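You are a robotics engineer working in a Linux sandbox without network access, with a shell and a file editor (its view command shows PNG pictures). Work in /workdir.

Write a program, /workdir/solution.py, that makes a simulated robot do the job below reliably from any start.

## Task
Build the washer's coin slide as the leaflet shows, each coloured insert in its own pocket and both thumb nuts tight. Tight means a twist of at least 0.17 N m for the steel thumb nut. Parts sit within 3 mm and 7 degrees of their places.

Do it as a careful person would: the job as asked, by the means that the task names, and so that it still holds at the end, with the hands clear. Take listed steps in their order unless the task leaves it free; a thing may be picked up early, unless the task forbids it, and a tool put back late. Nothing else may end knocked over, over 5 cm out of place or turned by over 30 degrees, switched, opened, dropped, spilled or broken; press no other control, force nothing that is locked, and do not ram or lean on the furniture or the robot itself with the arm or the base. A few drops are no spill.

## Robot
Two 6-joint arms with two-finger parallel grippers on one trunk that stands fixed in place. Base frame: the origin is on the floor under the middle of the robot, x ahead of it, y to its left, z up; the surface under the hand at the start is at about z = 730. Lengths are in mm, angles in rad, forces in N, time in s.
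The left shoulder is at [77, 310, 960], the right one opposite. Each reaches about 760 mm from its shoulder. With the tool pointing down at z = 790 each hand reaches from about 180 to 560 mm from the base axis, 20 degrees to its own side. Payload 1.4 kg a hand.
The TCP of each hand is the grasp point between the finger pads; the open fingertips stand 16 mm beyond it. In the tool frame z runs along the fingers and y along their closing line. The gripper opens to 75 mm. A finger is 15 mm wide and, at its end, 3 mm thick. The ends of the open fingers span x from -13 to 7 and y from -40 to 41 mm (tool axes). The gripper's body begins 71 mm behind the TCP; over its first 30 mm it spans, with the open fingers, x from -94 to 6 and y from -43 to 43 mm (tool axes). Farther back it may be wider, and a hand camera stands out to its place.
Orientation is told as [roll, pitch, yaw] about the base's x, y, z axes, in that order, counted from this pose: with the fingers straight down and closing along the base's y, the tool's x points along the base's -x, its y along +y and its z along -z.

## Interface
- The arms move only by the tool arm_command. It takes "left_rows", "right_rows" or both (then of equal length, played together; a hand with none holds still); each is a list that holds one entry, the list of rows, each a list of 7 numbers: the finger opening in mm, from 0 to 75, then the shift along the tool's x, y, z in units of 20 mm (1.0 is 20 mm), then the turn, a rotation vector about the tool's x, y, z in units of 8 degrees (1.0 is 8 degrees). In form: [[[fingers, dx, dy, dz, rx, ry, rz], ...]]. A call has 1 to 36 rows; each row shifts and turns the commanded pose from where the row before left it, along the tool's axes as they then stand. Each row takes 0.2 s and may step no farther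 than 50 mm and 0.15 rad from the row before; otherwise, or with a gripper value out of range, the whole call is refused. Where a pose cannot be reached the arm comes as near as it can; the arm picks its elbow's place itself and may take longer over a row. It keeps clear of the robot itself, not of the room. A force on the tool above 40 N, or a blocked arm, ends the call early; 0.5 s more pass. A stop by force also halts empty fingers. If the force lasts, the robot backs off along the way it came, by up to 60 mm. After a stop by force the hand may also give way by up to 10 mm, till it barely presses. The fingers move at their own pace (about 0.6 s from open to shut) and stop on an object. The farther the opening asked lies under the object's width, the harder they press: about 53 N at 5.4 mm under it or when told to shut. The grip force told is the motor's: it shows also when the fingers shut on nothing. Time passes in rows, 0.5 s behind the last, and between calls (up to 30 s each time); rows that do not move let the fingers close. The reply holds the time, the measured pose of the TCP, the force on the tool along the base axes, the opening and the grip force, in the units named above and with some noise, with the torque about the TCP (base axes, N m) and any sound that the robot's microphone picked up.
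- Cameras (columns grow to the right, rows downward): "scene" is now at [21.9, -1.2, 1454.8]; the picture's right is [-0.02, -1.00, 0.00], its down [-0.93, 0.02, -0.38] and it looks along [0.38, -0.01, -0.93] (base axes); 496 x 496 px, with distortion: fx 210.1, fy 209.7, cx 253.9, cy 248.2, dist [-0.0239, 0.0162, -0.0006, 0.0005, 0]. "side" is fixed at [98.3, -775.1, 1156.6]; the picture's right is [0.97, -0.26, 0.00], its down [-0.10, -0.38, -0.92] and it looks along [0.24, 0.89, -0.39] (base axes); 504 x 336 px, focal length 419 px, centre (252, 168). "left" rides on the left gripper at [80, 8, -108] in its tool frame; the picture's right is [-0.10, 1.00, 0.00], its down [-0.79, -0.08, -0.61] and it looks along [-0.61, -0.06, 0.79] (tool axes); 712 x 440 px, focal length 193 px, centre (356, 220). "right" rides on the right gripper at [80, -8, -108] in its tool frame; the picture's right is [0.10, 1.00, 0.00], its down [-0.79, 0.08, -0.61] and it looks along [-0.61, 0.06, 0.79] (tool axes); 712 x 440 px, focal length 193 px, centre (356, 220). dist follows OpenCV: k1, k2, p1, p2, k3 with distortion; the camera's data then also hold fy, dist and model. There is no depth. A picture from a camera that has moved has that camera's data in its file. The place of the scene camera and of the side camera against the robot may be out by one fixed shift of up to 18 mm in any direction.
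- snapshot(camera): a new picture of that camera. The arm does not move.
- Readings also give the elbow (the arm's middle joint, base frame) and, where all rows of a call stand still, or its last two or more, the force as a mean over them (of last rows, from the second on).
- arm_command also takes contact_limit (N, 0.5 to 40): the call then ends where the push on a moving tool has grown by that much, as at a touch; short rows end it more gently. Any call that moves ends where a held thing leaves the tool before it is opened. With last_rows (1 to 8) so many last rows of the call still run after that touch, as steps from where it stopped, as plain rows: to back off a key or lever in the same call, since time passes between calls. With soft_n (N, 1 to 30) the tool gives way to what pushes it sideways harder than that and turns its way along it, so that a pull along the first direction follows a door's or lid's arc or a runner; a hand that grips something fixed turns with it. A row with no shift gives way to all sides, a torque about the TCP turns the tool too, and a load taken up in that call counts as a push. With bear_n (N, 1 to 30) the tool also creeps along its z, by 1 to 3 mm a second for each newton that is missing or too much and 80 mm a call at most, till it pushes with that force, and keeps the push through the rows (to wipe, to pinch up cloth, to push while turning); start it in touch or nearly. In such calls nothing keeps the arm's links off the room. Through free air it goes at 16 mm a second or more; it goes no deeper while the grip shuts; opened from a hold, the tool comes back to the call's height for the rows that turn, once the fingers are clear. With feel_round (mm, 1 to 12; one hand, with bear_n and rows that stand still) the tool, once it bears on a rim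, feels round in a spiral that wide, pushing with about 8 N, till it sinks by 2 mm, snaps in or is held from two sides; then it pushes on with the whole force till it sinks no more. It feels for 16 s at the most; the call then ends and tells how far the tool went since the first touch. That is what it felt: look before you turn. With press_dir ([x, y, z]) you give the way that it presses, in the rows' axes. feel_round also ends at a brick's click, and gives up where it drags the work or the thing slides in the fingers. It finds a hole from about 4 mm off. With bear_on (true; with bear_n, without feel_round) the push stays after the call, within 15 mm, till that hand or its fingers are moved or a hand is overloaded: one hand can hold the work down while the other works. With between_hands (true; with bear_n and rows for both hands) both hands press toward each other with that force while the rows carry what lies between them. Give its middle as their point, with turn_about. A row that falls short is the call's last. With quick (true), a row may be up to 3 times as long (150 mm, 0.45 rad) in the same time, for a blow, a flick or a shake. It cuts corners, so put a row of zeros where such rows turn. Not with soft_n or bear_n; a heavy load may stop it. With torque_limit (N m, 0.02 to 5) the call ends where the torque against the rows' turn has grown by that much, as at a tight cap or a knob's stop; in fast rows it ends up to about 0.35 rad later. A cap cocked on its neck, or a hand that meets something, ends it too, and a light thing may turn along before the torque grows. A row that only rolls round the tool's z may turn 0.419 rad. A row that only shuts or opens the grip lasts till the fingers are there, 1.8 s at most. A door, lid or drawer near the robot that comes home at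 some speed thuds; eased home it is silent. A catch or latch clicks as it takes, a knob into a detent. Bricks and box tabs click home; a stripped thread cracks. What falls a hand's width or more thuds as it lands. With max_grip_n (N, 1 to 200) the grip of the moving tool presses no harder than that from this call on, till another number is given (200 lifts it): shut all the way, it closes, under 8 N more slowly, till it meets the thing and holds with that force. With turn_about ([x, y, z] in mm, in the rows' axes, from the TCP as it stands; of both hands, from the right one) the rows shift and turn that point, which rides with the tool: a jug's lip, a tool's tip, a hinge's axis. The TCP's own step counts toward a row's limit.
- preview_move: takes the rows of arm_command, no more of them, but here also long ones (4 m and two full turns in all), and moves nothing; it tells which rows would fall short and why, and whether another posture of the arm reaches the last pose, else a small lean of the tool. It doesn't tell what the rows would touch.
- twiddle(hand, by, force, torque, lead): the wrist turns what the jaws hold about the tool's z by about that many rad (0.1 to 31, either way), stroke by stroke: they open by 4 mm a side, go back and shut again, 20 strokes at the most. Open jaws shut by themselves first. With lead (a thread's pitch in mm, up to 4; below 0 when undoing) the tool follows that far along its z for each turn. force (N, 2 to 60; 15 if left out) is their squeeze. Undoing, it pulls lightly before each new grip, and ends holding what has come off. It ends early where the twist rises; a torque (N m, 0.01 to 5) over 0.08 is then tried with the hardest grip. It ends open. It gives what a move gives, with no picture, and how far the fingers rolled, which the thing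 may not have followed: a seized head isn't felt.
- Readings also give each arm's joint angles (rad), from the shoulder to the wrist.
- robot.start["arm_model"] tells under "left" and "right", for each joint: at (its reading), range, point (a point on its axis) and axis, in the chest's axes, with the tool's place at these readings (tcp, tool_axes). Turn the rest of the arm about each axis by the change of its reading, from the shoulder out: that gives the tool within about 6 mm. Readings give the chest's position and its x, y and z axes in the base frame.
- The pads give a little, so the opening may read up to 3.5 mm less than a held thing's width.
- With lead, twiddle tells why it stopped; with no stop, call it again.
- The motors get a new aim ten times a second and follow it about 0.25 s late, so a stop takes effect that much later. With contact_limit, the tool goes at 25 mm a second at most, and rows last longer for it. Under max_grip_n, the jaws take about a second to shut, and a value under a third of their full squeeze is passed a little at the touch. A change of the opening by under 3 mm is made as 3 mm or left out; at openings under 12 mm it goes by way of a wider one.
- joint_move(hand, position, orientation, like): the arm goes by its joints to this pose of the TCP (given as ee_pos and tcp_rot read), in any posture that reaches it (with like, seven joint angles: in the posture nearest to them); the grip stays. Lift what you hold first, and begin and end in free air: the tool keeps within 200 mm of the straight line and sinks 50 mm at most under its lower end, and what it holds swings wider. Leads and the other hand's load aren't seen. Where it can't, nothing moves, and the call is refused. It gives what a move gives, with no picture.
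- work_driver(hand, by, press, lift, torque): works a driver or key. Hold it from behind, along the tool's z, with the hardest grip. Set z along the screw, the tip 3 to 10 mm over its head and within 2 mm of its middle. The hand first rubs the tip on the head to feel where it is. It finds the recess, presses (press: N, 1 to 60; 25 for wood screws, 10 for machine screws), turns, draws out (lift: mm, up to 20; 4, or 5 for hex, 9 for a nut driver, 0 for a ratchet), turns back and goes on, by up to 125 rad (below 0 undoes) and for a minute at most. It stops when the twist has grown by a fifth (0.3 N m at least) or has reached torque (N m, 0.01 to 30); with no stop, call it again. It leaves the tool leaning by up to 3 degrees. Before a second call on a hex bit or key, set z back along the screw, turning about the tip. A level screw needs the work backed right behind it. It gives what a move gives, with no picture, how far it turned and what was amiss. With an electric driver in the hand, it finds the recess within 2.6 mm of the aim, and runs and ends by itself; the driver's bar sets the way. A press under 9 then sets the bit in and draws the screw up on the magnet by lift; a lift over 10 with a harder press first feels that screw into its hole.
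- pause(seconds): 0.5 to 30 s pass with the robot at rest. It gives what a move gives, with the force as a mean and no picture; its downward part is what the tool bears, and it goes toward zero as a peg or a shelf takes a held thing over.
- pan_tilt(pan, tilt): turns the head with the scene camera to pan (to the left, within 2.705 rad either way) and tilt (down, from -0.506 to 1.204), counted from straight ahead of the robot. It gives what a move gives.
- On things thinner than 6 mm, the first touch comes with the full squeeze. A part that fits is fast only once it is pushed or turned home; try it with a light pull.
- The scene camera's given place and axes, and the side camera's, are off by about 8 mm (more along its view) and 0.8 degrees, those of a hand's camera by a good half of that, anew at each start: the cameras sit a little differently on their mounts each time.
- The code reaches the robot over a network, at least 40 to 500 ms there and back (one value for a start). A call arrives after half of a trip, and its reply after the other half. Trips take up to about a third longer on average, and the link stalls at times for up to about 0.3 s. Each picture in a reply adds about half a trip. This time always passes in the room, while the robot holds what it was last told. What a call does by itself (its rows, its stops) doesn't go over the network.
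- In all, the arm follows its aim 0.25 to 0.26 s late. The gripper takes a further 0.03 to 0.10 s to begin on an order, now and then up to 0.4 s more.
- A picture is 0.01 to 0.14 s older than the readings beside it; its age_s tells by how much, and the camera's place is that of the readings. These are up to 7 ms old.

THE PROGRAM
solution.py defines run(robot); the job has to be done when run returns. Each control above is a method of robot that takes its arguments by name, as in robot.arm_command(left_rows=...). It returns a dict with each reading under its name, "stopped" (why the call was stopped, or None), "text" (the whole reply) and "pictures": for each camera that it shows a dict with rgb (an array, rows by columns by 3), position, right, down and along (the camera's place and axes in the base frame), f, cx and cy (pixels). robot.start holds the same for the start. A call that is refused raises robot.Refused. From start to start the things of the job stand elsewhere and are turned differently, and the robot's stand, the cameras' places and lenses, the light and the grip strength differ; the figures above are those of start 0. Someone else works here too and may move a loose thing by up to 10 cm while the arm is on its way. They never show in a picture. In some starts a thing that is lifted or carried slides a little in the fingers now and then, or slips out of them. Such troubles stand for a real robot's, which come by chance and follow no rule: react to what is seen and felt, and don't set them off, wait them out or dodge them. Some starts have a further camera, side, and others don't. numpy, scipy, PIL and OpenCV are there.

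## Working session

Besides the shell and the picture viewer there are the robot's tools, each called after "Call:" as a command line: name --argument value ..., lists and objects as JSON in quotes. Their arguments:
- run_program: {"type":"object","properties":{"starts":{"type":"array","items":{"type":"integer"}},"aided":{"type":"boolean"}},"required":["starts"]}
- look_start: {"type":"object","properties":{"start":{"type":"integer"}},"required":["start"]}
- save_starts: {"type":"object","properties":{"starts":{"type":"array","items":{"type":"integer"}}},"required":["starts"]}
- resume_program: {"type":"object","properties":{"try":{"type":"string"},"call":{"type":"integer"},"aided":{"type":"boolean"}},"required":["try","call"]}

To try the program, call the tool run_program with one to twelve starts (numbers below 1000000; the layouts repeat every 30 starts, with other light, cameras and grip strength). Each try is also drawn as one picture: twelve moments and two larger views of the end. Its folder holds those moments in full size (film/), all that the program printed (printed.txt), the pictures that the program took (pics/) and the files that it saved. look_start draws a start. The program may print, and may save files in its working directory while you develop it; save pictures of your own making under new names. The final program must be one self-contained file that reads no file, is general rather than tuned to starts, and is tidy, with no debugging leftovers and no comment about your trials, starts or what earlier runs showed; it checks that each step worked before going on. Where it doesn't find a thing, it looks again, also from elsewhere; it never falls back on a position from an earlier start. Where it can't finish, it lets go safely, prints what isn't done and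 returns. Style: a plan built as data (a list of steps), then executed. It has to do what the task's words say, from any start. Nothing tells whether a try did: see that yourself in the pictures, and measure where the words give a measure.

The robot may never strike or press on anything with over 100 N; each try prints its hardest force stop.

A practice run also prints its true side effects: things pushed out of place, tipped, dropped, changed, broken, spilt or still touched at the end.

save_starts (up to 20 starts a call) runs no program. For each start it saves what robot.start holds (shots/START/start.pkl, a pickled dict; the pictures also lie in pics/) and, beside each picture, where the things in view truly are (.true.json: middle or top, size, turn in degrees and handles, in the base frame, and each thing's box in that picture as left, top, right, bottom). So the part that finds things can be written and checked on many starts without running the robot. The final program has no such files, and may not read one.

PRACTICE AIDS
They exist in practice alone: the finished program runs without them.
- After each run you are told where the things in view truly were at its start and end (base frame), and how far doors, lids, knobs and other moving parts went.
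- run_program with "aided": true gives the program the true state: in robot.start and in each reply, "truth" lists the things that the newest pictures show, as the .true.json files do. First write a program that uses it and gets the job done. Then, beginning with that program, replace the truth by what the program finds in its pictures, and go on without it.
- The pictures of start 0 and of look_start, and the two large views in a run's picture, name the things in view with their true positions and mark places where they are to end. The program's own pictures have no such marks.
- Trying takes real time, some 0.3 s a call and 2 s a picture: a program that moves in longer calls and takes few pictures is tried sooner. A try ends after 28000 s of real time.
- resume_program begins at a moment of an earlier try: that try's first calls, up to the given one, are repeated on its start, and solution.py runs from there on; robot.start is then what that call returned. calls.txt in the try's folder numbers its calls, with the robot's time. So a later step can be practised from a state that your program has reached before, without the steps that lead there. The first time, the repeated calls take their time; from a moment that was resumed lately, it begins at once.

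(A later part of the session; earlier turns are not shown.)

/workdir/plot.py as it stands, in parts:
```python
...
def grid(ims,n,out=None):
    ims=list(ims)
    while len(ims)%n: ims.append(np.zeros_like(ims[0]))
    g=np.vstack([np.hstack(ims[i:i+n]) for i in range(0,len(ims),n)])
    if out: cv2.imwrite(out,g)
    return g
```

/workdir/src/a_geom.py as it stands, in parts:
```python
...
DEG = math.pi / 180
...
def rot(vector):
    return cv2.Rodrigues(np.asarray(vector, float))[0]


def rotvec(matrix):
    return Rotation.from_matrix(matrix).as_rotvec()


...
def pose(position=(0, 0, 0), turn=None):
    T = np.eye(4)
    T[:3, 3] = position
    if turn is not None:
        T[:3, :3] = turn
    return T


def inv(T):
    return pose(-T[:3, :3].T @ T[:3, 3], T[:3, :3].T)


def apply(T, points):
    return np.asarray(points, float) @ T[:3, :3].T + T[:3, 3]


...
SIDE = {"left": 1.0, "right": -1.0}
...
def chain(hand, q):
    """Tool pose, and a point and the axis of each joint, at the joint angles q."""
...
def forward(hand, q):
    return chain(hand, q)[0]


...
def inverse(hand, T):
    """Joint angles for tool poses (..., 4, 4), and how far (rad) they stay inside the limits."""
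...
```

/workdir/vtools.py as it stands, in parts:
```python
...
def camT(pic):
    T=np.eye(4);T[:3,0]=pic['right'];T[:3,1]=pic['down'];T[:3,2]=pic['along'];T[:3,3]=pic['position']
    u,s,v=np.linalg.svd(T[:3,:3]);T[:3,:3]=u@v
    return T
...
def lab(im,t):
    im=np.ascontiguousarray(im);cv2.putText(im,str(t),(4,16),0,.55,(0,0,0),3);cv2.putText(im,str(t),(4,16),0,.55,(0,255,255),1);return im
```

```bash
cd /workdir && ls && cat src/a_geom.py
```

```text
ba0.pkl
ba1.py
ba2.py
kfit.py
kin.py
match0.pkl
mont.py
pics
plot.py
rect_leaf.py
runs
shots
solution.py
src
start0
v
views0.pkl
vtools.py
zoom.py
import math
import numpy as np
import cv2
from scipy.spatial.transform import Rotation

# ---------------------------------------------------------------- poses

DEG = math.pi / 180
TOOL_DOWN = np.diag([-1.0, 1.0, -1.0])


def rot(vector):
    return cv2.Rodrigues(np.asarray(vector, float))[0]


def rotvec(matrix):
    return Rotation.from_matrix(matrix).as_rotvec()


def rx(a):
    return rot([a, 0, 0])


def ry(a):
    return rot([0, a, 0])


def rz(a):
    return rot([0, 0, a])


def pose(position=(0, 0, 0), turn=None):
    T = np.eye(4)
    T[:3, 3] = position
    if turn is not None:
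        T[:3, :3] = turn
    return T


def inv(T):
    return pose(-T[:3, :3].T @ T[:3, 3], T[:3, :3].T)


def apply(T, points):
    return np.asarray(points, float) @ T[:3, :3].T + T[:3, 3]


def unit(v):
    v = np.asarray(v, float)
    return v / (np.linalg.norm(v, axis=-1, keepdims=True) + 1e-12)


def wrap(a):
    return (a + math.pi) % (2 * math.pi) - math.pi


def tool_turn(yaw, tilt=0.0):
    """Fingers down, closing level; they lean by tilt toward the heading yaw."""
    return rz(yaw) @ ry(-tilt) @ TOOL_DOWN


# ---------------------------------------------------------------- kinematics

SIDE = {"left": 1.0, "right": -1.0}
JOINT_LOW = np.array([-2.583, -1.536, 0.035, -1.536, 0.035, -2.059])
JOINT_HIGH = np.array([3.019, 2.059, 3.054, 1.536, 3.107, 2.059])
UPPER_ARM, FOREARM, FOREARM_BEND = 264.0, math.hypot(245, 60), math.atan2(60, 245)
WRIST, WRIST_TO_TCP = 74.0, np.array([44.0, 0.0, 166.2])


def chain(hand, q):
    """Tool pose, and a point and the axis of each joint, at the joint angles q."""
    s = SIDE[hand]
    R = rz(-s * q[0])
    foot = np.array([60.0, 300.0 * s, 960.0])
    pitch_axis = R[:, 1]
    shoulder = foot + 20 * R[:, 0]
    elbow = shoulder + R @ ry(q[1]) @ [0, 0, UPPER_ARM]
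    cuff = elbow + R @ ry(q[1] + q[2] - FOREARM_BEND) @ [0, 0, FOREARM]
    R = R @ ry(q[1] + q[2] + q[3])
    wrist = cuff + WRIST * R[:, 2]
    swing_axis = -s * R[:, 0]
    R = R @ rx(-s * q[4]) @ ry(q[5])
    roll_axis = R[:, 1]
    R = R @ rx(s * math.pi / 2)
    points = np.array([foot, shoulder, elbow, cuff, wrist, wrist])
    axes = np.array([[0, 0, -s], pitch_axis, pitch_axis, pitch_axis, swing_axis, roll_axis])
    return pose(wrist + R @ WRIST_TO_TCP, R), points, axes


def forward(hand, q):
    return chain(hand, q)[0]


def jacobian(hand, q):
    T, points, axes = chain(hand, q)
    return np.vstack([np.cross(axes, T[:3, 3] - points).T, axes.T])


def inverse(hand, T):
    """Joint angles for tool poses (..., 4, 4), and how far (rad) they stay inside the limits."""
    s = SIDE[hand]
    R = T[..., :3, :3]
    w = T[..., :3, 3] - R @ WRIST_TO_TCP - [60.0, 300.0 * s, 960.0]
    heading = np.arctan2(w[..., 1], w[..., 0])
    c, n = np.cos(heading)[..., None], np.sin(heading)[..., None]
    out, side, up = c * R[..., 0, :] + n * R[..., 1, :], c * R[..., 1, :] - n * R[..., 0, :], R[..., 2, :]
    pitch = np.arctan2(out[..., 2], up[..., 2]) % (2 * math.pi)
    swing = np.arccos(np.clip(-s * side[..., 2], -1, 1))
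    across = np.cos(pitch)[..., None] * out - np.sin(pitch)[..., None] * up
    roll = np.arctan2(s * across[..., 1], across[..., 0])
    a = np.hypot(w[..., 0], w[..., 1]) - 20 - WRIST * np.sin(pitch)
    b = w[..., 2] - WRIST * np.cos(pitch)
    cos_bend = (a * a + b * b - UPPER_ARM ** 2 - FOREARM ** 2) / (2 * UPPER_ARM * FOREARM)
    bend = np.arccos(np.clip(cos_bend, -1, 1))
    lift = np.arctan2(a, b) - np.arctan2(FOREARM * np.sin(bend), UPPER_ARM + FOREARM * np.cos(bend))
    elbow = bend + FOREARM_BEND
    q = np.stack([-s * heading, lift, elbow, pitch - lift - elbow, swing, roll], -1)
    room = np.minimum(q - JOINT_LOW, JOINT_HIGH - q).min(-1)
    stretch = np.where(cos_bend < 1, bend - 0.2, -0.2 - (cos_bend - 1))
    return q, np.minimum(room, stretch)
```

```bash
cd /workdir && cat src/x_dev.py && cat vtools.py && cat kfit.py && cat plot.py zoom.py
```

```text
import pickle, time
BAND=np.array([[0.008,-0.008],[0.028,-0.032],[0.008,-0.026],[0.022,-0.017],[0.016,-0.016],[0.016,-0.016]])
CAMP={h:np.array([80,8*SIDE[h],-108.]) for h in SIDE}
class Dev:
    def __init__(s,robot):
        s.r=robot; s.log=[]; s.last=robot.start; s.cmd={}; s.w={h:75 for h in SIDE}
        for h in SIDE:
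            T=forward(h,s.q(h)); T[2,3]+=5
            s.last=robot.joint_move(hand=h,position=list(map(float,T[:3,3])),orientation=list(map(float,Rotation.from_matrix(T[:3,:3]@TOOL_DOWN).as_euler('xyz'))))
            s.cmd[h]=inverse(h,T)[0]
    def q(s,h): return np.array(s.last[h+'_joint angles'])[[0,1,3,4,5,6]]
    def send(s,h,qs,**kw):
        rows=[];T0=forward(h,s.cmd[h])
        for q in qs:
            T=forward(h,q);D=inv(T0)@T;T0=T
            rows.append([s.w[h]]+list(map(float,D[:3,3]/20))+list(map(float,rotvec(D[:3,:3])/(8*DEG))))
        for i in range(0,len(rows),36):
            s.last=s.r.arm_command(**{h+'_rows':[rows[i:i+36]]},**kw)
            bad=[v for k,v in s.last.items() if 'out of reach' in k] or s.last['stopped']
            if bad:
                print('STOP',bad); T=forward(h,s.q(h)); T[:3,3]+=[10,0,10]
                s.last=s.r.joint_move(hand=h,position=list(map(float,T[:3,3])),orientation=list(map(float,Rotation.from_matrix(T[:3,:3]@TOOL_DOWN).as_euler('xyz'))))
                s.cmd[h]=inverse(h,T)[0]; return
        s.cmd[h]=np.array(qs[-1])
    def go(s,h,q,still=2):
        d=q-s.q(h); qc=q+np.where(d>0,BAND[:,0],BAND[:,1])*np.clip(np.abs(d)/0.004,0,1)
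        q0=s.cmd[h]; n=1
        while True:
            Q=[q0+(qc-q0)*k/n for k in range(n+1)];T=[forward(h,x) for x in Q]
            if all(np.linalg.norm(a[:3,3]-b[:3,3])<35 and np.linalg.norm(rotvec(a[:3,:3].T@b[:3,:3]))<0.12 for a,b in zip(T,T[1:])): break
            n+=1
        s.send(h,Q[1:]+[qc]*still)
    def goT(s,h,T,still=2):
        q,room=inverse(h,T)
        if room<0.03: return False
        s.go(h,q,still); return True
    def snap(s,h,tag):
        r=s.r.snapshot(camera=h)
        s.log.append(dict(tag=tag,cam=h,pic=r['pictures'][h],truth=r.get('truth'),cmd=dict(s.cmd),rd={k:v for k,v in s.last.items() if k not in('text','pictures','truth')}))
    def view(s,h,p,yaw,tilt,z,tag,ang=32):
        R=tool_turn(yaw,tilt); c=R@CAMP[h]; hz=z+c[2]-p[2]; a=tilt+(37.5-ang)*DEG
        cam=np.array(p)-hz*math.tan(a)*np.array([math.cos(yaw),math.sin(yaw),0]); cam[2]=z+c[2]
        T=pose(cam-c,R)
        if T[0,3]>640 or cam[0]<185: return False
        if s.goT(h,T): s.snap(h,tag); return True
        return False
    def save(s): pickle.dump(s.log,open('log.pkl','wb'))
def radial(h,p): return math.atan2(p[1]-300*SIDE[h],p[0]-60)
import numpy as np, cv2, pickle
from plot import grid,panel
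def camT(pic):
    T=np.eye(4);T[:3,0]=pic['right'];T[:3,1]=pic['down'];T[:3,2]=pic['along'];T[:3,3]=pic['position']
    u,s,v=np.linalg.svd(T[:3,:3]);T[:3,:3]=u@v
    return T
def virt(pic,p,size=70,n=400,T=None,gain=1.0,interp=cv2.INTER_CUBIC):
    T=camT(pic) if T is None else T
    d=np.array(p,float)-T[:3,3];D=np.linalg.norm(d);d/=D
    r=np.cross(d,[0,0,1.]);r/=np.linalg.norm(r);dn=np.cross(d,r)
    g=(np.arange(n)-n/2+.5)/n*size
    X=(D*d+g[None,:,None]*r+g[:,None,None]*dn)@T[:3,:3]
    u=X[...,0]/X[...,2]*pic['f']+pic['cx'];v=X[...,1]/X[...,2]*pic['f']+pic['cy']
    im=cv2.remap(np.ascontiguousarray(pic['rgb'][...,::-1]),u.astype('f4'),v.astype('f4'),interp)
    return np.clip(im*float(gain),0,255).astype('u1') if gain!=1 else im
def lab(im,t):
    im=np.ascontiguousarray(im);cv2.putText(im,str(t),(4,16),0,.55,(0,0,0),3);cv2.putText(im,str(t),(4,16),0,.55,(0,255,255),1);return im
from vtools import *
exec(open('src/a_geom.py').read())
from scipy.optimize import least_squares
np.set_printoptions(precision=2,suppress=True,linewidth=200)
L=pickle.load(open('views0.pkl','rb'));T,X,good,_=pickle.load(open('ba0.pkl','rb'))
I=[i for i in range(len(L)) if good[i]>60 and L[i]['cmd'] is not None]
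def Q(l):
    h=l['cam'];rd=l['rd'];return np.array(rd[h+'_joint angles'])[[0,1,3,4,5,6]]
mount={}
for h in SIDE:
    M=np.array([inv(forward(h,Q(l)))@camT(l['pic']) for l in L if l['cam']==h]); m=np.median(M,0); u,s,v=np.linalg.svd(m[:3,:3]);m[:3,:3]=u@v;mount[h]=m
    print(h,m.round(4).tolist(),M.std(0)[:3,3])
def grav(h,q):
    Tt,P,A=chain(h,q)
    c=[(P[1]+P[2])/2,(P[2]+P[3])/2,(P[3]+P[4])/2,P[4]+20*Tt[:3,2],apply(Tt,[-40,0,-90])];m=[1.2,1.0,.45,.4,.75]
    return np.array([sum(m[k]*9.81e-3*np.cross(c[k]-P[j],[0,0,-1])@A[j] for k in range(5) if k+1>=j) for j in range(6)])
D=[]
for i in I:
    l=L[i];h=l['cam'];q=inverse(h,camT(l['pic'])@inv(mount[h]))[0];D.append((h,q,grav(h,q),np.clip((l['cmd'][h]-q)/0.008,-1,1),T[i]))
print(np.array([d[2] for d in D]).mean(0),np.array([d[2] for d in D]).std(0))
def model(x,use):
    G=pose(x[:3],rot(x[3:6]));out=[]
    for h,q,g,sg,Tm in D:
        p=x[7:].reshape(2,-1)[int(h=='right')]
        qq=q+p[:6]+use[0]*p[12:18]*g+use[1]*p[18:24]*sg+use[2]*p[24:30]*(q-[.4,.5,1.6,.6,1.57,0])
        C=forward(h,qq)@mount[h]@pose(p[6:9],rot(p[9:12]))
        Tm=Tm.copy();Tm[:3,3]=(Tm[:3,3]-[400,0,740])*(1+x[6]);Tm=G@Tm;Tm[:3,3]+=[400,0,740]
        E=inv(Tm)@C; out.append(np.r_[C[:3,3]-Tm[:3,3],rotvec(C[:3,:3]@Tm[:3,:3].T)*200])
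    return np.array(out)
sig=np.r_[[30]*3,[.1]*3,.05,np.tile(np.r_[[.05]*6,[4]*3,[.008]*3,[.02]*6,[.02]*6,[.03]*6],2)]
for use in ((0,0,0),(1,0,0),(1,1,0),(1,0,1),(1,1,1)):
    r=least_squares(lambda x:np.r_[model(x*sig,use).ravel()/.5,x],np.zeros(len(sig)),loss='soft_l1',max_nfev=8);x=r.x*sig
    R=model(x,use);print(use,'rms',np.sqrt((R**2).mean(0)),'gauge',x[:3],x[3:6]/DEG,x[6]*100)
    for p in x[7:].reshape(2,-1): print('  off',p[:6]/DEG,'mount',p[6:9],p[9:12]/DEG,'\n   c',p[12:18]/DEG,'bl',p[18:24]/DEG,'gain%',p[24:]*100)
import numpy as np, cv2
COL=[(200,0,0),(0,0,220),(0,150,0),(160,0,160),(0,140,200),(90,90,90),(200,160,0),(0,0,0)]
def panel(series,w=420,h=280,title='',dots=False):
    im=np.full((h,w,3),255,np.uint8)
    X=np.concatenate([np.asarray(s[0],float) for s in series]);Y=np.concatenate([np.asarray(s[1],float) for s in series])
    x0,x1,y0,y1=X.min(),X.max()+1e-9,Y.min(),Y.max()+1e-9
    f=lambda x,y:(int(50+(x-x0)/(x1-x0)*(w-60)),int(h-20-(y-y0)/(y1-y0)*(h-40)))
    for t in np.linspace(y0,y1,5):
        cv2.line(im,f(x0,t),f(x1,t),(230,230,230));cv2.putText(im,'%.3g'%t,(0,f(x0,t)[1]),0,.35,(0,0,0))
    for t in np.linspace(x0,x1,5): cv2.putText(im,'%.3g'%t,(f(t,y0)[0]-15,h-5),0,.35,(0,0,0))
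    if y0<0<y1: cv2.line(im,f(x0,0),f(x1,0),(150,150,150))
    for i,(x,y) in enumerate(series):
        P=[f(a,b) for a,b in zip(x,y)]
        if not dots: cv2.polylines(im,[np.array(P)],False,COL[i%8],1,cv2.LINE_AA)
        for p in P: cv2.circle(im,p,1 if not dots else 2,COL[i%8],-1)
    cv2.putText(im,title,(60,12),0,.45,(0,0,0))
    return im
def grid(ims,n,out=None):
    ims=list(ims)
    while len(ims)%n: ims.append(np.zeros_like(ims[0]))
    g=np.vstack([np.hstack(ims[i:i+n]) for i in range(0,len(ims),n)])
    if out: cv2.imwrite(out,g)
    return g
import sys
from PIL import Image
p=sys.argv[1]; out=sys.argv[2]
im=Image.open(p).convert('RGB')
if len(sys.argv)>3:
    b=list(map(int,sys.argv[3:7])); im=im.crop(b)
s=float(sys.argv[7]) if len(sys.argv)>7 else min(1400/im.width,1100/im.height)
im.resize((int(im.width*s),int(im.height*s)),Image.BICUBIC).save(out)
```

View /workdir/start0/pics/000_scene.png

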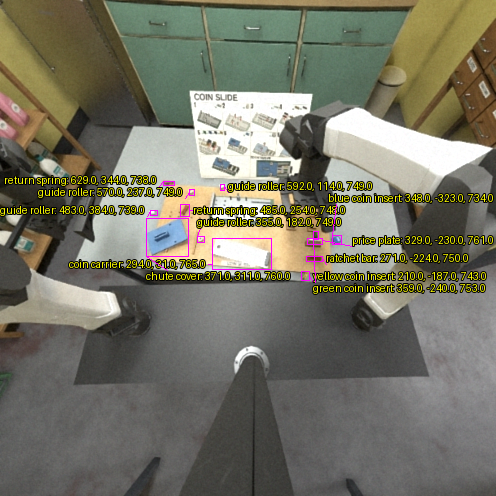

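```bash
cd /workdir && ls v | head -100; cat rect_leaf.py | head -40; cat ba2.py; cat shots/0/pics/*scene*.true.json | head -c 3000
```

```text
a.png
b.png
c.png
m0.png
m1.png
m2.png
m3.png
m4.png
import cv2,json,numpy as np,sys
def rect(name,u0,u1,v0,v1,s=4):
    f=f'runs/004_start0/pics/{name}'
    im=cv2.imread(f+'.png');c=json.load(open(f+'.json'))
    o=np.array([660,217,730.]);U=np.array([-0.1,-0.995,0]);V=np.array([0.497,-0.05,0.866])
    uu,vv=np.meshgrid(np.arange(u0,u1,1/s),np.arange(v1,v0,-1/s))
    P=o+uu[...,None]*U+vv[...,None]*V-np.array(c['position'])
    z=P@c['along'];x=P@c['right']/z*c['f']+c['cx'];y=P@c['down']/z*c['f']+c['cy']
    return cv2.remap(im,x.astype('f4'),y.astype('f4'),cv2.INTER_CUBIC)
a=rect('017_right',0,400,70,310,4.5)
cv2.imwrite('v/a.png',a)
a=rect('027_left',-20,260,130,320,6)
cv2.imwrite('v/b.png',a)
a=rect('025_left',-20,260,60,220,6)
cv2.imwrite('v/c.png',a)
from vtools import *
exec(open('src/a_geom.py').read())
import scipy.sparse as sp
from scipy.sparse.csgraph import connected_components
np.set_printoptions(precision=2,suppress=True,linewidth=200)
L=pickle.load(open('views0.pkl','rb'));F,pairs=pickle.load(open('match0.pkl','rb'))
off=np.r_[0,np.cumsum([len(f) for f in F])];uv=np.vstack(F);cam=np.repeat(np.arange(len(F)),[len(f) for f in F])
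T0=np.array([camT(l['pic']) for l in L])
K=np.array([[193,0,356],[0,193,220],[0,0,1.]])
E=np.vstack([m+[off[i],off[j]] for (i,j),m in pairs.items()])
n,lab_=connected_components(sp.coo_matrix((np.ones(len(E)),(E[:,0],E[:,1])),shape=(len(uv),)*2),directed=False)
cnt=np.bincount(lab_); keep=cnt[lab_]>=3
dup=np.zeros(n,bool); key=lab_*100+cam; u,c=np.unique(key[keep],return_counts=True); dup[u[c>1]//100]=True
keep&=~dup[lab_]
o_uv=uv[keep];o_c=cam[keep];_,o_p=np.unique(lab_[keep],return_inverse=True);NP=o_p.max()+1
print(NP,len(o_p),np.bincount(o_c,minlength=len(L)))
T=T0.copy()
def tri():
    r=unit(np.einsum('nij,nj->ni',T[o_c,:3,:3],np.c_[(o_uv-[356,220])/193,np.ones(len(o_c))]))
    M=np.eye(3)-r[:,:,None]*r[:,None,:];A=np.zeros((NP,3,3));b=np.zeros((NP,3))
    np.add.at(A,o_p,M+1e-5*np.eye(3));np.add.at(b,o_p,np.einsum('nij,nj->ni',M,T[o_c,:3,3])+1e-5*(T[o_c,:3,3]+1000*r))
    return np.linalg.solve(A,b[...,None])[...,0]
X=tri(); NC=len(L); hand=np.array([l['cam']=='right' for l in L])*1
intr=np.array([[193,356,220,0.],[193,356,220,0.]])
for it,sig in enumerate([10,10,6,6,4,4,3,2,2,1,1,1,.7,.7,.5,.5,.5,.5,.5,.5]):
    if it in (4,8): X=tri()
    Y=np.einsum('nji,nj->ni',T[o_c,:3,:3],X[o_p]-T[o_c,:3,3]); ok=Y[:,2]>20; Y[~ok]=[0,0,100]
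    x=Y[:,:2]/Y[:,2:];I=intr[hand[o_c]];r2=(x*x).sum(1,keepdims=True)
    r=x*I[:,:1]*(1+I[:,3:]*r2)+I[:,1:3]-o_uv; e=np.linalg.norm(r,axis=1)
    w=ok/(1+(e/sig)**2)/max(sig,.5)
    P=np.zeros((len(r),2,3));P[:,0,0]=P[:,1,1]=193/Y[:,2];P[:,:,2]=-193*x/Y[:,2:]
    JX=P@T[o_c,:3,:3].transpose(0,2,1); D=X[o_p]-T[o_c,:3,3]
    Jr=np.cross(JX,D[:,None,:]); Ji=np.zeros((len(r),2,4));Ji[:,:,0]=x;Ji[:,0,1]=Ji[:,1,2]=1;Ji[:,:,3]=193*x*r2
    Jc=np.concatenate([-JX,Jr,Ji],2)*w[:,None,None];JX=JX*w[:,None,None];rw=(r*w[:,None]).ravel()
    rows=np.arange(2*len(r)).reshape(-1,2,1)
    cc=np.c_[o_c[:,None]*6+np.arange(6),NC*6+hand[o_c][:,None]*4+np.arange(4)][:,None,:]
    A=sp.csr_matrix((Jc.ravel(),(np.broadcast_to(rows,Jc.shape).ravel(),np.broadcast_to(cc,Jc.shape).ravel())),shape=(2*len(r),NC*6+8))
    B=sp.csr_matrix((JX.ravel(),(np.broadcast_to(rows,JX.shape).ravel(),np.broadcast_to(o_p[:,None,None]*3+np.arange(3),JX.shape).ravel())),shape=(2*len(r),NP*3))
    V=np.zeros((NP,3,3));np.add.at(V,o_p,JX.transpose(0,2,1)@JX);V+=np.eye(3)*(1e-9+1e-4*np.trace(V,axis1=1,axis2=2))[:,None,None]
    Vi=sp.bsr_matrix((np.linalg.inv(V),np.arange(NP),np.arange(NP+1)))
    W=A.T@B;S=(A.T@A-W@Vi@W.T).toarray();g=A.T@rw-W@(Vi@(B.T@rw))
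    pw=np.r_[np.tile([1/10**2]*3+[1/.07**2]*3,NC),np.tile([1e-2,1e-2,1e-2,1e2] if it>10 else [1e9]*4,2)]
    pr=np.r_[np.concatenate([np.r_[T[i,:3,3]-T0[i,:3,3],rotvec(T[i,:3,:3]@T0[i,:3,:3].T)] for i in range(NC)]),(intr-[193,356,220,0]).ravel()]
    d=-np.linalg.solve(S+np.diag(pw),g+pw*pr); X-=(Vi@(B.T@rw+W.T@d)).reshape(-1,3)
    for i in range(NC): T[i,:3,3]+=d[6*i:6*i+3];T[i,:3,:3]=rot(d[6*i+3:6*i+6])@T[i,:3,:3]
    intr+=d[NC*6:].reshape(2,4)
    print(it,np.median(e),(e<1).mean(),intr.ravel())
good=np.bincount(o_c,e<1,NC)
for i in range(NC): print(i,L[i]['cam'][0],int(good[i]),T[i,:3,3]-T0[i,:3,3],rotvec(T[i,:3,:3]@T0[i,:3,:3].T)/DEG) if i%3==0 else 0
pg=np.bincount(o_p,e<1,NP)>=3
pickle.dump((T,X[pg],good,(o_c,o_p,o_uv,e,X)),open('ba0.pkl','wb'))
{"time_s": 0.0, "things": [{"name": "coin carrier", "centre": [294.0, 31.0, 765.0], "size": [202.0, 58.0, 34.0], "yaw": -107.0, "tilt": 10, "foot_top_z": [740.0, 790.0], "box": [212, 238, 271, 269]}, {"name": "guide roller", "centre": [592.0, 114.0, 749.0], "size": [18.0, 18.0, 18.0], "yaw": 54.0, "tilt": 0, "foot_top_z": [740.0, 758.0], "box": [220, 184, 224, 190]}, {"name": "guide roller", "centre": [355.0, 182.0, 749.0], "size": [18.0, 18.0, 18.0], "yaw": -12.0, "tilt": 0, "foot_top_z": [740.0, 758.0], "box": [197, 236, 204, 242]}, {"name": "guide roller", "centre": [570.0, 237.0, 749.0], "size": [18.0, 18.0, 18.0], "yaw": 55.0, "tilt": 0, "foot_top_z": [740.0, 758.0], "box": [189, 189, 194, 195]}, {"name": "guide roller", "centre": [483.0, 384.0, 739.0], "size": [18.0, 18.0, 18.0], "yaw": 0.0, "tilt": 90, "foot_top_z": [728.0, 750.0], "box": [150, 210, 157, 215]}, {"name": "return spring", "centre": [485.0, 254.0, 748.0], "size": [44.0, 16.0, 16.0], "yaw": -21.0, "tilt": 0, "foot_top_z": [740.0, 756.0], "box": [180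, 204, 189, 216]}, {"name": "return spring", "centre": [629.0, 344.0, 738.0], "size": [44.0, 16.0, 16.0], "yaw": 82.0, "tilt": 0, "foot_top_z": [730.0, 746.0], "box": [163, 181, 174, 185]}, {"name": "ratchet bar", "centre": [271.0, -224.0, 750.0], "size": [51.0, 12.0, 21.0], "yaw": -96.0, "tilt": 0, "foot_top_z": [740.0, 761.0], "box": [306, 256, 322, 261]}, {"name": "yellow coin insert", "centre": [210.0, -187.0, 743.0], "size": [26.0, 8.0, 27.0], "yaw": -35.0, "tilt": 0, "foot_top_z": [730.0, 757.0], "box": [301, 271, 309, 280]}, {"name": "black blank insert", "centre": [587.0, -273.0, 743.0], "size": [26.0, 8.0, 27.0], "yaw": -174.0, "tilt": 90, "foot_top_z": [730.0, 756.0]}, {"name": "blue coin insert", "centre": [348.0, -323.0, 734.0], "size": [26.0, 8.0, 27.0], "yaw": 21.0, "tilt": 90, "foot_top_z": [730.0, 738.0], "box": [332, 235, 341, 244]}, {"name": "green coin insert", "centre": [359.0, -240.0, 753.0], "size": [26.0, 8.0, 27.0], "yaw": -178.0, "tilt": 0, "foot_top_z": [740.0, 767.0], "box": [313, 231, 318, 239]}, {"name": "black blank insert", "centre": [405.0, -289.0, 753.0], "size": [26.0, 8.0, 27.0], "yaw": 127.0, "tilt": 0, "foot_top_z": [740.0, 767.0]}, {"name": "yellow coin insert", "centre": [567.0, -145.0, 753.0], "size": [26.0, 8.0, 27.0], "yaw": -13.0, "tilt": 0, "foot_top_z": [740.0, 767.0]}, {"name": "chute cover", "centre": [371.0, 311.0, 760.0], "size": [142.0, 100.0, 26.0], "yaw": -67.0, "tilt": 7, "foot_top_z": [736.0, 784.0], "box": [146, 218, 188, 256]}, {"name": "price plate", "centre": [329.0, -230.0, 761.0], "size": [43.0, 5.0, 42.0], "yaw": -96.0, "tilt": 0, "foot_top_z": [740.0, 782.0], "box": [307, 238, 322, 244]}]}
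```

```bash
cd /workdir && python rect_leaf.py && python -c "
import cv2
a=cv2.imread('v/a.png');print(a.shape);cv2.imwrite('v/a.png',cv2.resize(a,None,fx=.8,fy=.8,interpolation=cv2.INTER_AREA))
from vtools import *
L=pickle.load(open('views0.pkl','rb'))
ims=[lab(cv2.cvtColor(L[i]['pic']['rgb'],cv2.COLOR_RGB2BGR),i) for i in (0,2,4,7,26,29)]
grid(ims,2,'v/m0.png')
"
```

```text
(1080, 1800, 3)
```

View /workdir/v/a.png

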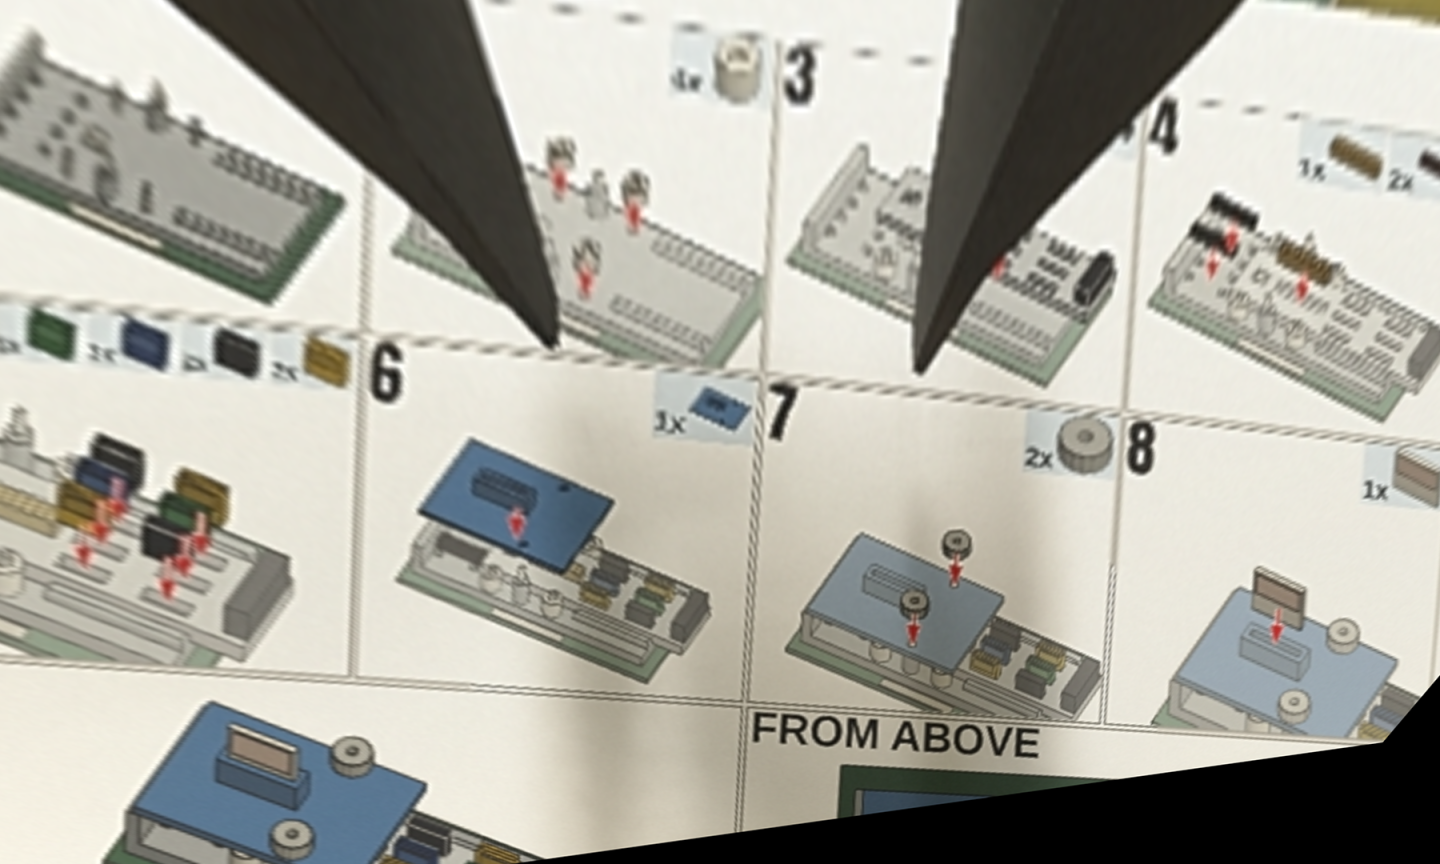

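View /workdir/v/m0.png

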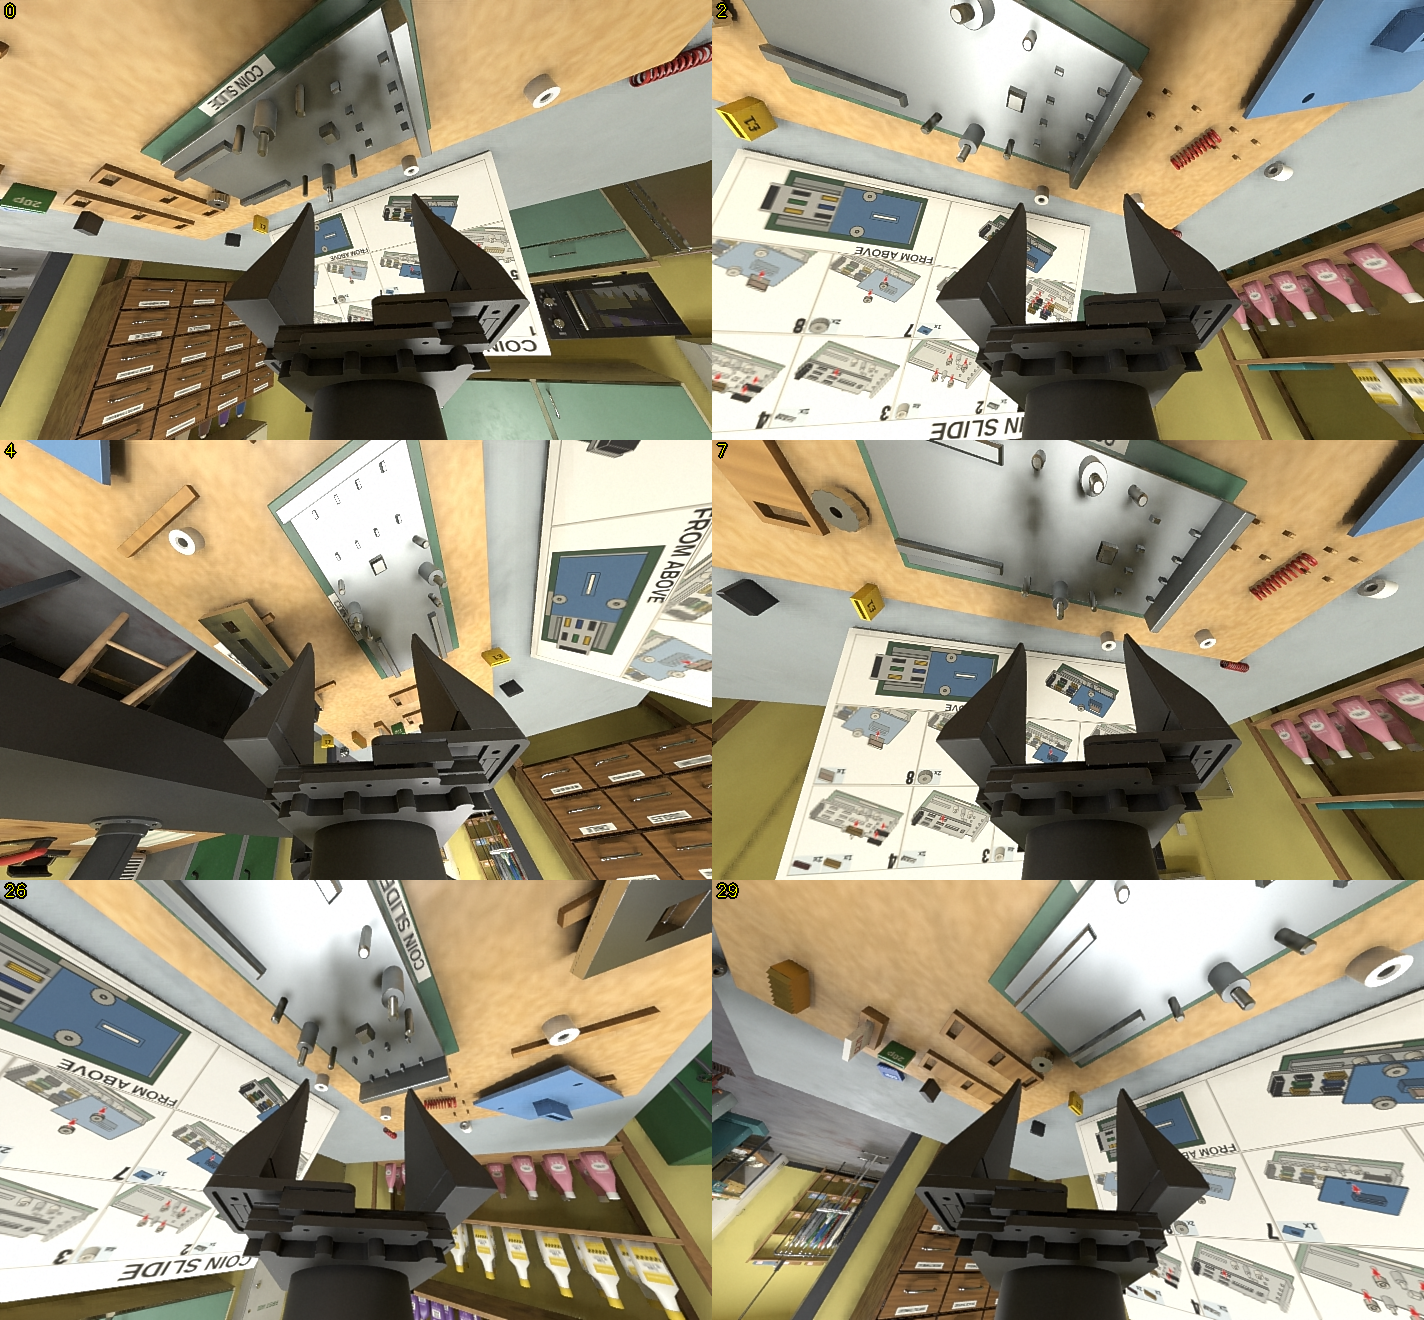

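```bash
cd /workdir && cat > kfit2.py <<'EOF'
from vtools import *
exec(open('src/a_geom.py').read())
np.set_printoptions(precision=2,suppress=True,linewidth=200)
L=pickle.load(open('views0.pkl','rb'));T,X,good,_=pickle.load(open('ba0.pkl','rb'))
I=[i for i in range(len(L)) if good[i]>60 and L[i]['cmd'] is not None]
def Q(l):
    h=l['cam'];rd=l['rd'];return np.array(rd[h+'_joint angles'])[[0,1,3,4,5,6]]
mount={}
for h in SIDE:
    M=np.array([inv(forward(h,Q(l)))@camT(l['pic']) for l in L if l['cam']==h]); m=np.median(M,0); u,s,v=np.linalg.svd(m[:3,:3]);m[:3,:3]=u@v;mount[h]=m
def grav(h,q):
    Tt,P,A=chain(h,q)
    c=[(P[1]+P[2])/2,(P[2]+P[3])/2,(P[3]+P[4])/2,P[4]+20*Tt[:3,2],apply(Tt,[-40,0,-90])];m=[1.2,1.0,.45,.4,.75]
    return np.array([sum(m[k]*9.81e-3*np.cross(c[k]-P[j],[0,0,-1])@A[j] for k in range(5) if k+1>=j) for j in range(6)])
D=[]
for i in I:
    l=L[i];h=l['cam'];q=inverse(h,camT(l['pic'])@inv(mount[h]))[0];D.append((h,q,grav(h,q),np.clip((l['cmd'][h]-q)/0.008,-1,1),T[i]))
print(len(D),[sum(d[0]==h for d in D) for h in SIDE])
def model(x,use):
    G=pose(x[:3],rot(x[3:6]));out=[];Js=[]
    for h,q,g,sg,Tm in D:
        k=int(h=='right');p=x[7:].reshape(2,-1)[k]
        F=[np.ones(6),use[0]*g,use[1]*sg,use[2]*(q-[.4,.5,1.6,.6,1.57,0]),use[3]*np.tanh(g/.1)]
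        qq=q+sum(p[6+6*n:12+6*n]*f for n,f in enumerate(F))
        Tt,P,A=chain(h,qq);C=Tt@mount[h]@pose(p[:3],rot(p[3:6]))
        Tm=Tm.copy();Tm[:3,3]=(Tm[:3,3]-[400,0,740])*(1+x[6]);Tm=G@Tm;rel=Tm[:3,3].copy();Tm[:3,3]+=[400,0,740]
        out.append(np.r_[C[:3,3]-Tm[:3,3],rotvec(C[:3,:3]@Tm[:3,:3].T)*200])
        J=np.zeros((6,len(x)));J[:3,:3]=-np.eye(3);J[:3,3:6]=-np.cross(np.eye(3),rel).T;J[3:,3:6]=-200*np.eye(3);J[:3,6]=-rel
        o=7+k*36;J[:3,o:o+3]=C[:3,:3];J[3:,o+3:o+6]=200*C[:3,:3]
        Jq=np.vstack([np.cross(A,C[:3,3]-P).T,200*A.T])
        for n,f in enumerate(F): J[:,o+6+6*n:o+12+6*n]=Jq*f
        Js.append(J)
    return np.array(out),np.array(Js)
sig=np.r_[[30]*3,[.1]*3,.05,np.tile(np.r_[[4]*3,[.008]*3,[.05]*6,[.02]*6,[.02]*6,[.03]*6,[.02]*6],2)]
res={}
for use in ((0,0,0,0),(1,0,0,0),(1,1,0,0),(1,0,1,0),(1,0,0,1),(1,1,0,1),(1,1,1,1)):
    x=np.zeros(len(sig))
    for it in range(15):
        R,J=model(x,use);w=1/np.sqrt(1+(np.linalg.norm(R,axis=1)/(2 if it>2 else 50))**2)/.5
        A=(J*w[:,None,None]).reshape(-1,len(x))*sig;b=(R*w[:,None]).ravel()
        x-=sig*np.linalg.solve(A.T@A+np.eye(len(x)),A.T@b+x/sig)
    R,J=model(x,use);print(use,'med',np.median(np.abs(R),0)*1.48,'gauge',x[:3],x[3:6]/DEG,x[6]*100);res[use]=(x,R)
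    if use in((1,0,0,0),(1,1,1,1)):
      for p in x[7:].reshape(2,-1): print('  mount',p[:3],p[3:6]/DEG,'off',p[6:12]/DEG,'\n   c',p[12:18]/DEG,'bl',p[18:24]/DEG,'\n   gain%',p[24:30]*100,'gs',p[30:]/DEG)
x,R=res[(1,1,1,1)]
print([(i,round(float(np.linalg.norm(r)),1)) for i,r in zip(I,R)])
pickle.dump((D,I,res,mount),open('kfit.pkl','wb'))
EOF
python kfit2.py
```

```text
57 [20, 37]
(0, 0, 0, 0) med [0.94 1.02 0.71 0.51 0.53 0.5 ] gauge [  3.86 -20.74  -5.07] [-0.15 -0.2  -1.81] 0.6842780748932129
(1, 0, 0, 0) med [0.92 1.02 0.64 0.43 0.41 0.65] gauge [  3.7  -21.13  -4.47] [-0.16 -0.21 -1.84] 0.5962748615230149
  mount [-4.95  1.19  0.34] [0.45 0.31 0.54] off [ 3.35 -0.14  0.81 -4.63  1.28 -3.56] 
   c [ 0.    0.04 -0.21  0.42  0.32  0.01] bl [0. 0. 0. 0. 0. 0.] 
   gain% [0. 0. 0. 0. 0. 0.] gs [0. 0. 0. 0. 0. 0.]
  mount [-0.99 -7.37 -0.89] [ 0.1  -0.37 -0.32] off [-1.95  0.34 -0.6   2.87  1.56 -2.56] 
   c [0.   0.02 0.06 0.49 0.69 0.08] bl [0. 0. 0. 0. 0. 0.] 
   gain% [0. 0. 0. 0. 0. 0.] gs [0. 0. 0. 0. 0. 0.]
(1, 1, 0, 0) med [0.95 0.64 0.37 0.33 0.4  0.24] gauge [  3.88 -20.93  -1.18] [-0.21 -0.26 -1.78] 0.5693448619712388
(1, 0, 1, 0) med [0.62 0.91 0.44 0.36 0.33 0.81] gauge [  5.45 -20.93  -3.1 ] [-0.18 -0.21 -1.89] 1.0979050159321304
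(1, 0, 0, 1) med [0.83 1.04 0.63 0.45 0.34 0.63] gauge [  3.72 -21.13  -4.19] [-0.16 -0.21 -1.84] 0.6153861066329185
(1, 1, 0, 1) med [0.77 0.59 0.44 0.33 0.37 0.26] gauge [  3.93 -20.88  -0.44] [-0.21 -0.26 -1.78] 0.6142565823815215
(1, 1, 1, 1) med [0.37 0.44 0.43 0.26 0.27 0.24] gauge [  5.76 -20.94  -0.19] [-0.21 -0.23 -1.89] 1.1456582913314213
  mount [-4.66  1.17 -0.62] [0.43 0.21 0.46] off [ 3.12  0.27 -2.03 -3.32  1.29 -3.76] 
   c [ 0.   -0.01  0.12  0.71  0.08  0.01] bl [-0.16 -0.06 -0.07 -0.05 -0.13 -0.07] 
   gain% [ 0.02  3.44  2.57  1.54 -0.64 -0.02] gs [ 0.    0.04 -0.32 -0.17 -0.19  0.08]
  mount [-1.3  -5.58 -2.77] [ 0.04 -0.26 -0.23] off [-2.12 -0.43 -0.65  3.53  1.66 -2.64] 
   c [ 0.    0.13 -0.16  0.76 -0.21  0.04] bl [-0.22 -0.11 -0.01 -0.04 -0.12 -0.08] 
   gain% [ 0.2   0.22  1.41  1.46 -0.04  0.01] gs [ 0.   -0.07 -0.1   0.18  0.17  0.36]
[(0, 0.5), (1, 0.8), (2, 0.9), (3, 0.2), (5, 0.6), (6, 4.5), (7, 14.2), (8, 1.1), (10, 1.3), (11, 0.8), (12, 0.7), (13, 0.5), (14, 1.0), (15, 1.0), (16, 1.2), (18, 1.6), (21, 1.2), (23, 1.4), (24, 1.8), (25, 1.0), (26, 1.6), (27, 1.6), (28, 1.1), (29, 0.9), (30, 0.9), (31, 0.7), (32, 0.9), (34, 0.6), (35, 0.6), (36, 0.4), (37, 1.7), (38, 0.2), (39, 0.4), (40, 1.0), (41, 0.7), (42, 0.7), (43, 0.6), (44, 0.5), (45, 0.3), (46, 0.6), (47, 0.7), (49, 0.6), (50, 0.6), (51, 0.6), (52, 1.0), (53, 0.6), (54, 0.6), (55, 0.4), (56, 1.2), (57, 0.4), (58, 0.6), (60, 4.4), (61, 0.7), (64, 0.4), (65, 0.6), (66, 0.8), (67, 0.6)]
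```

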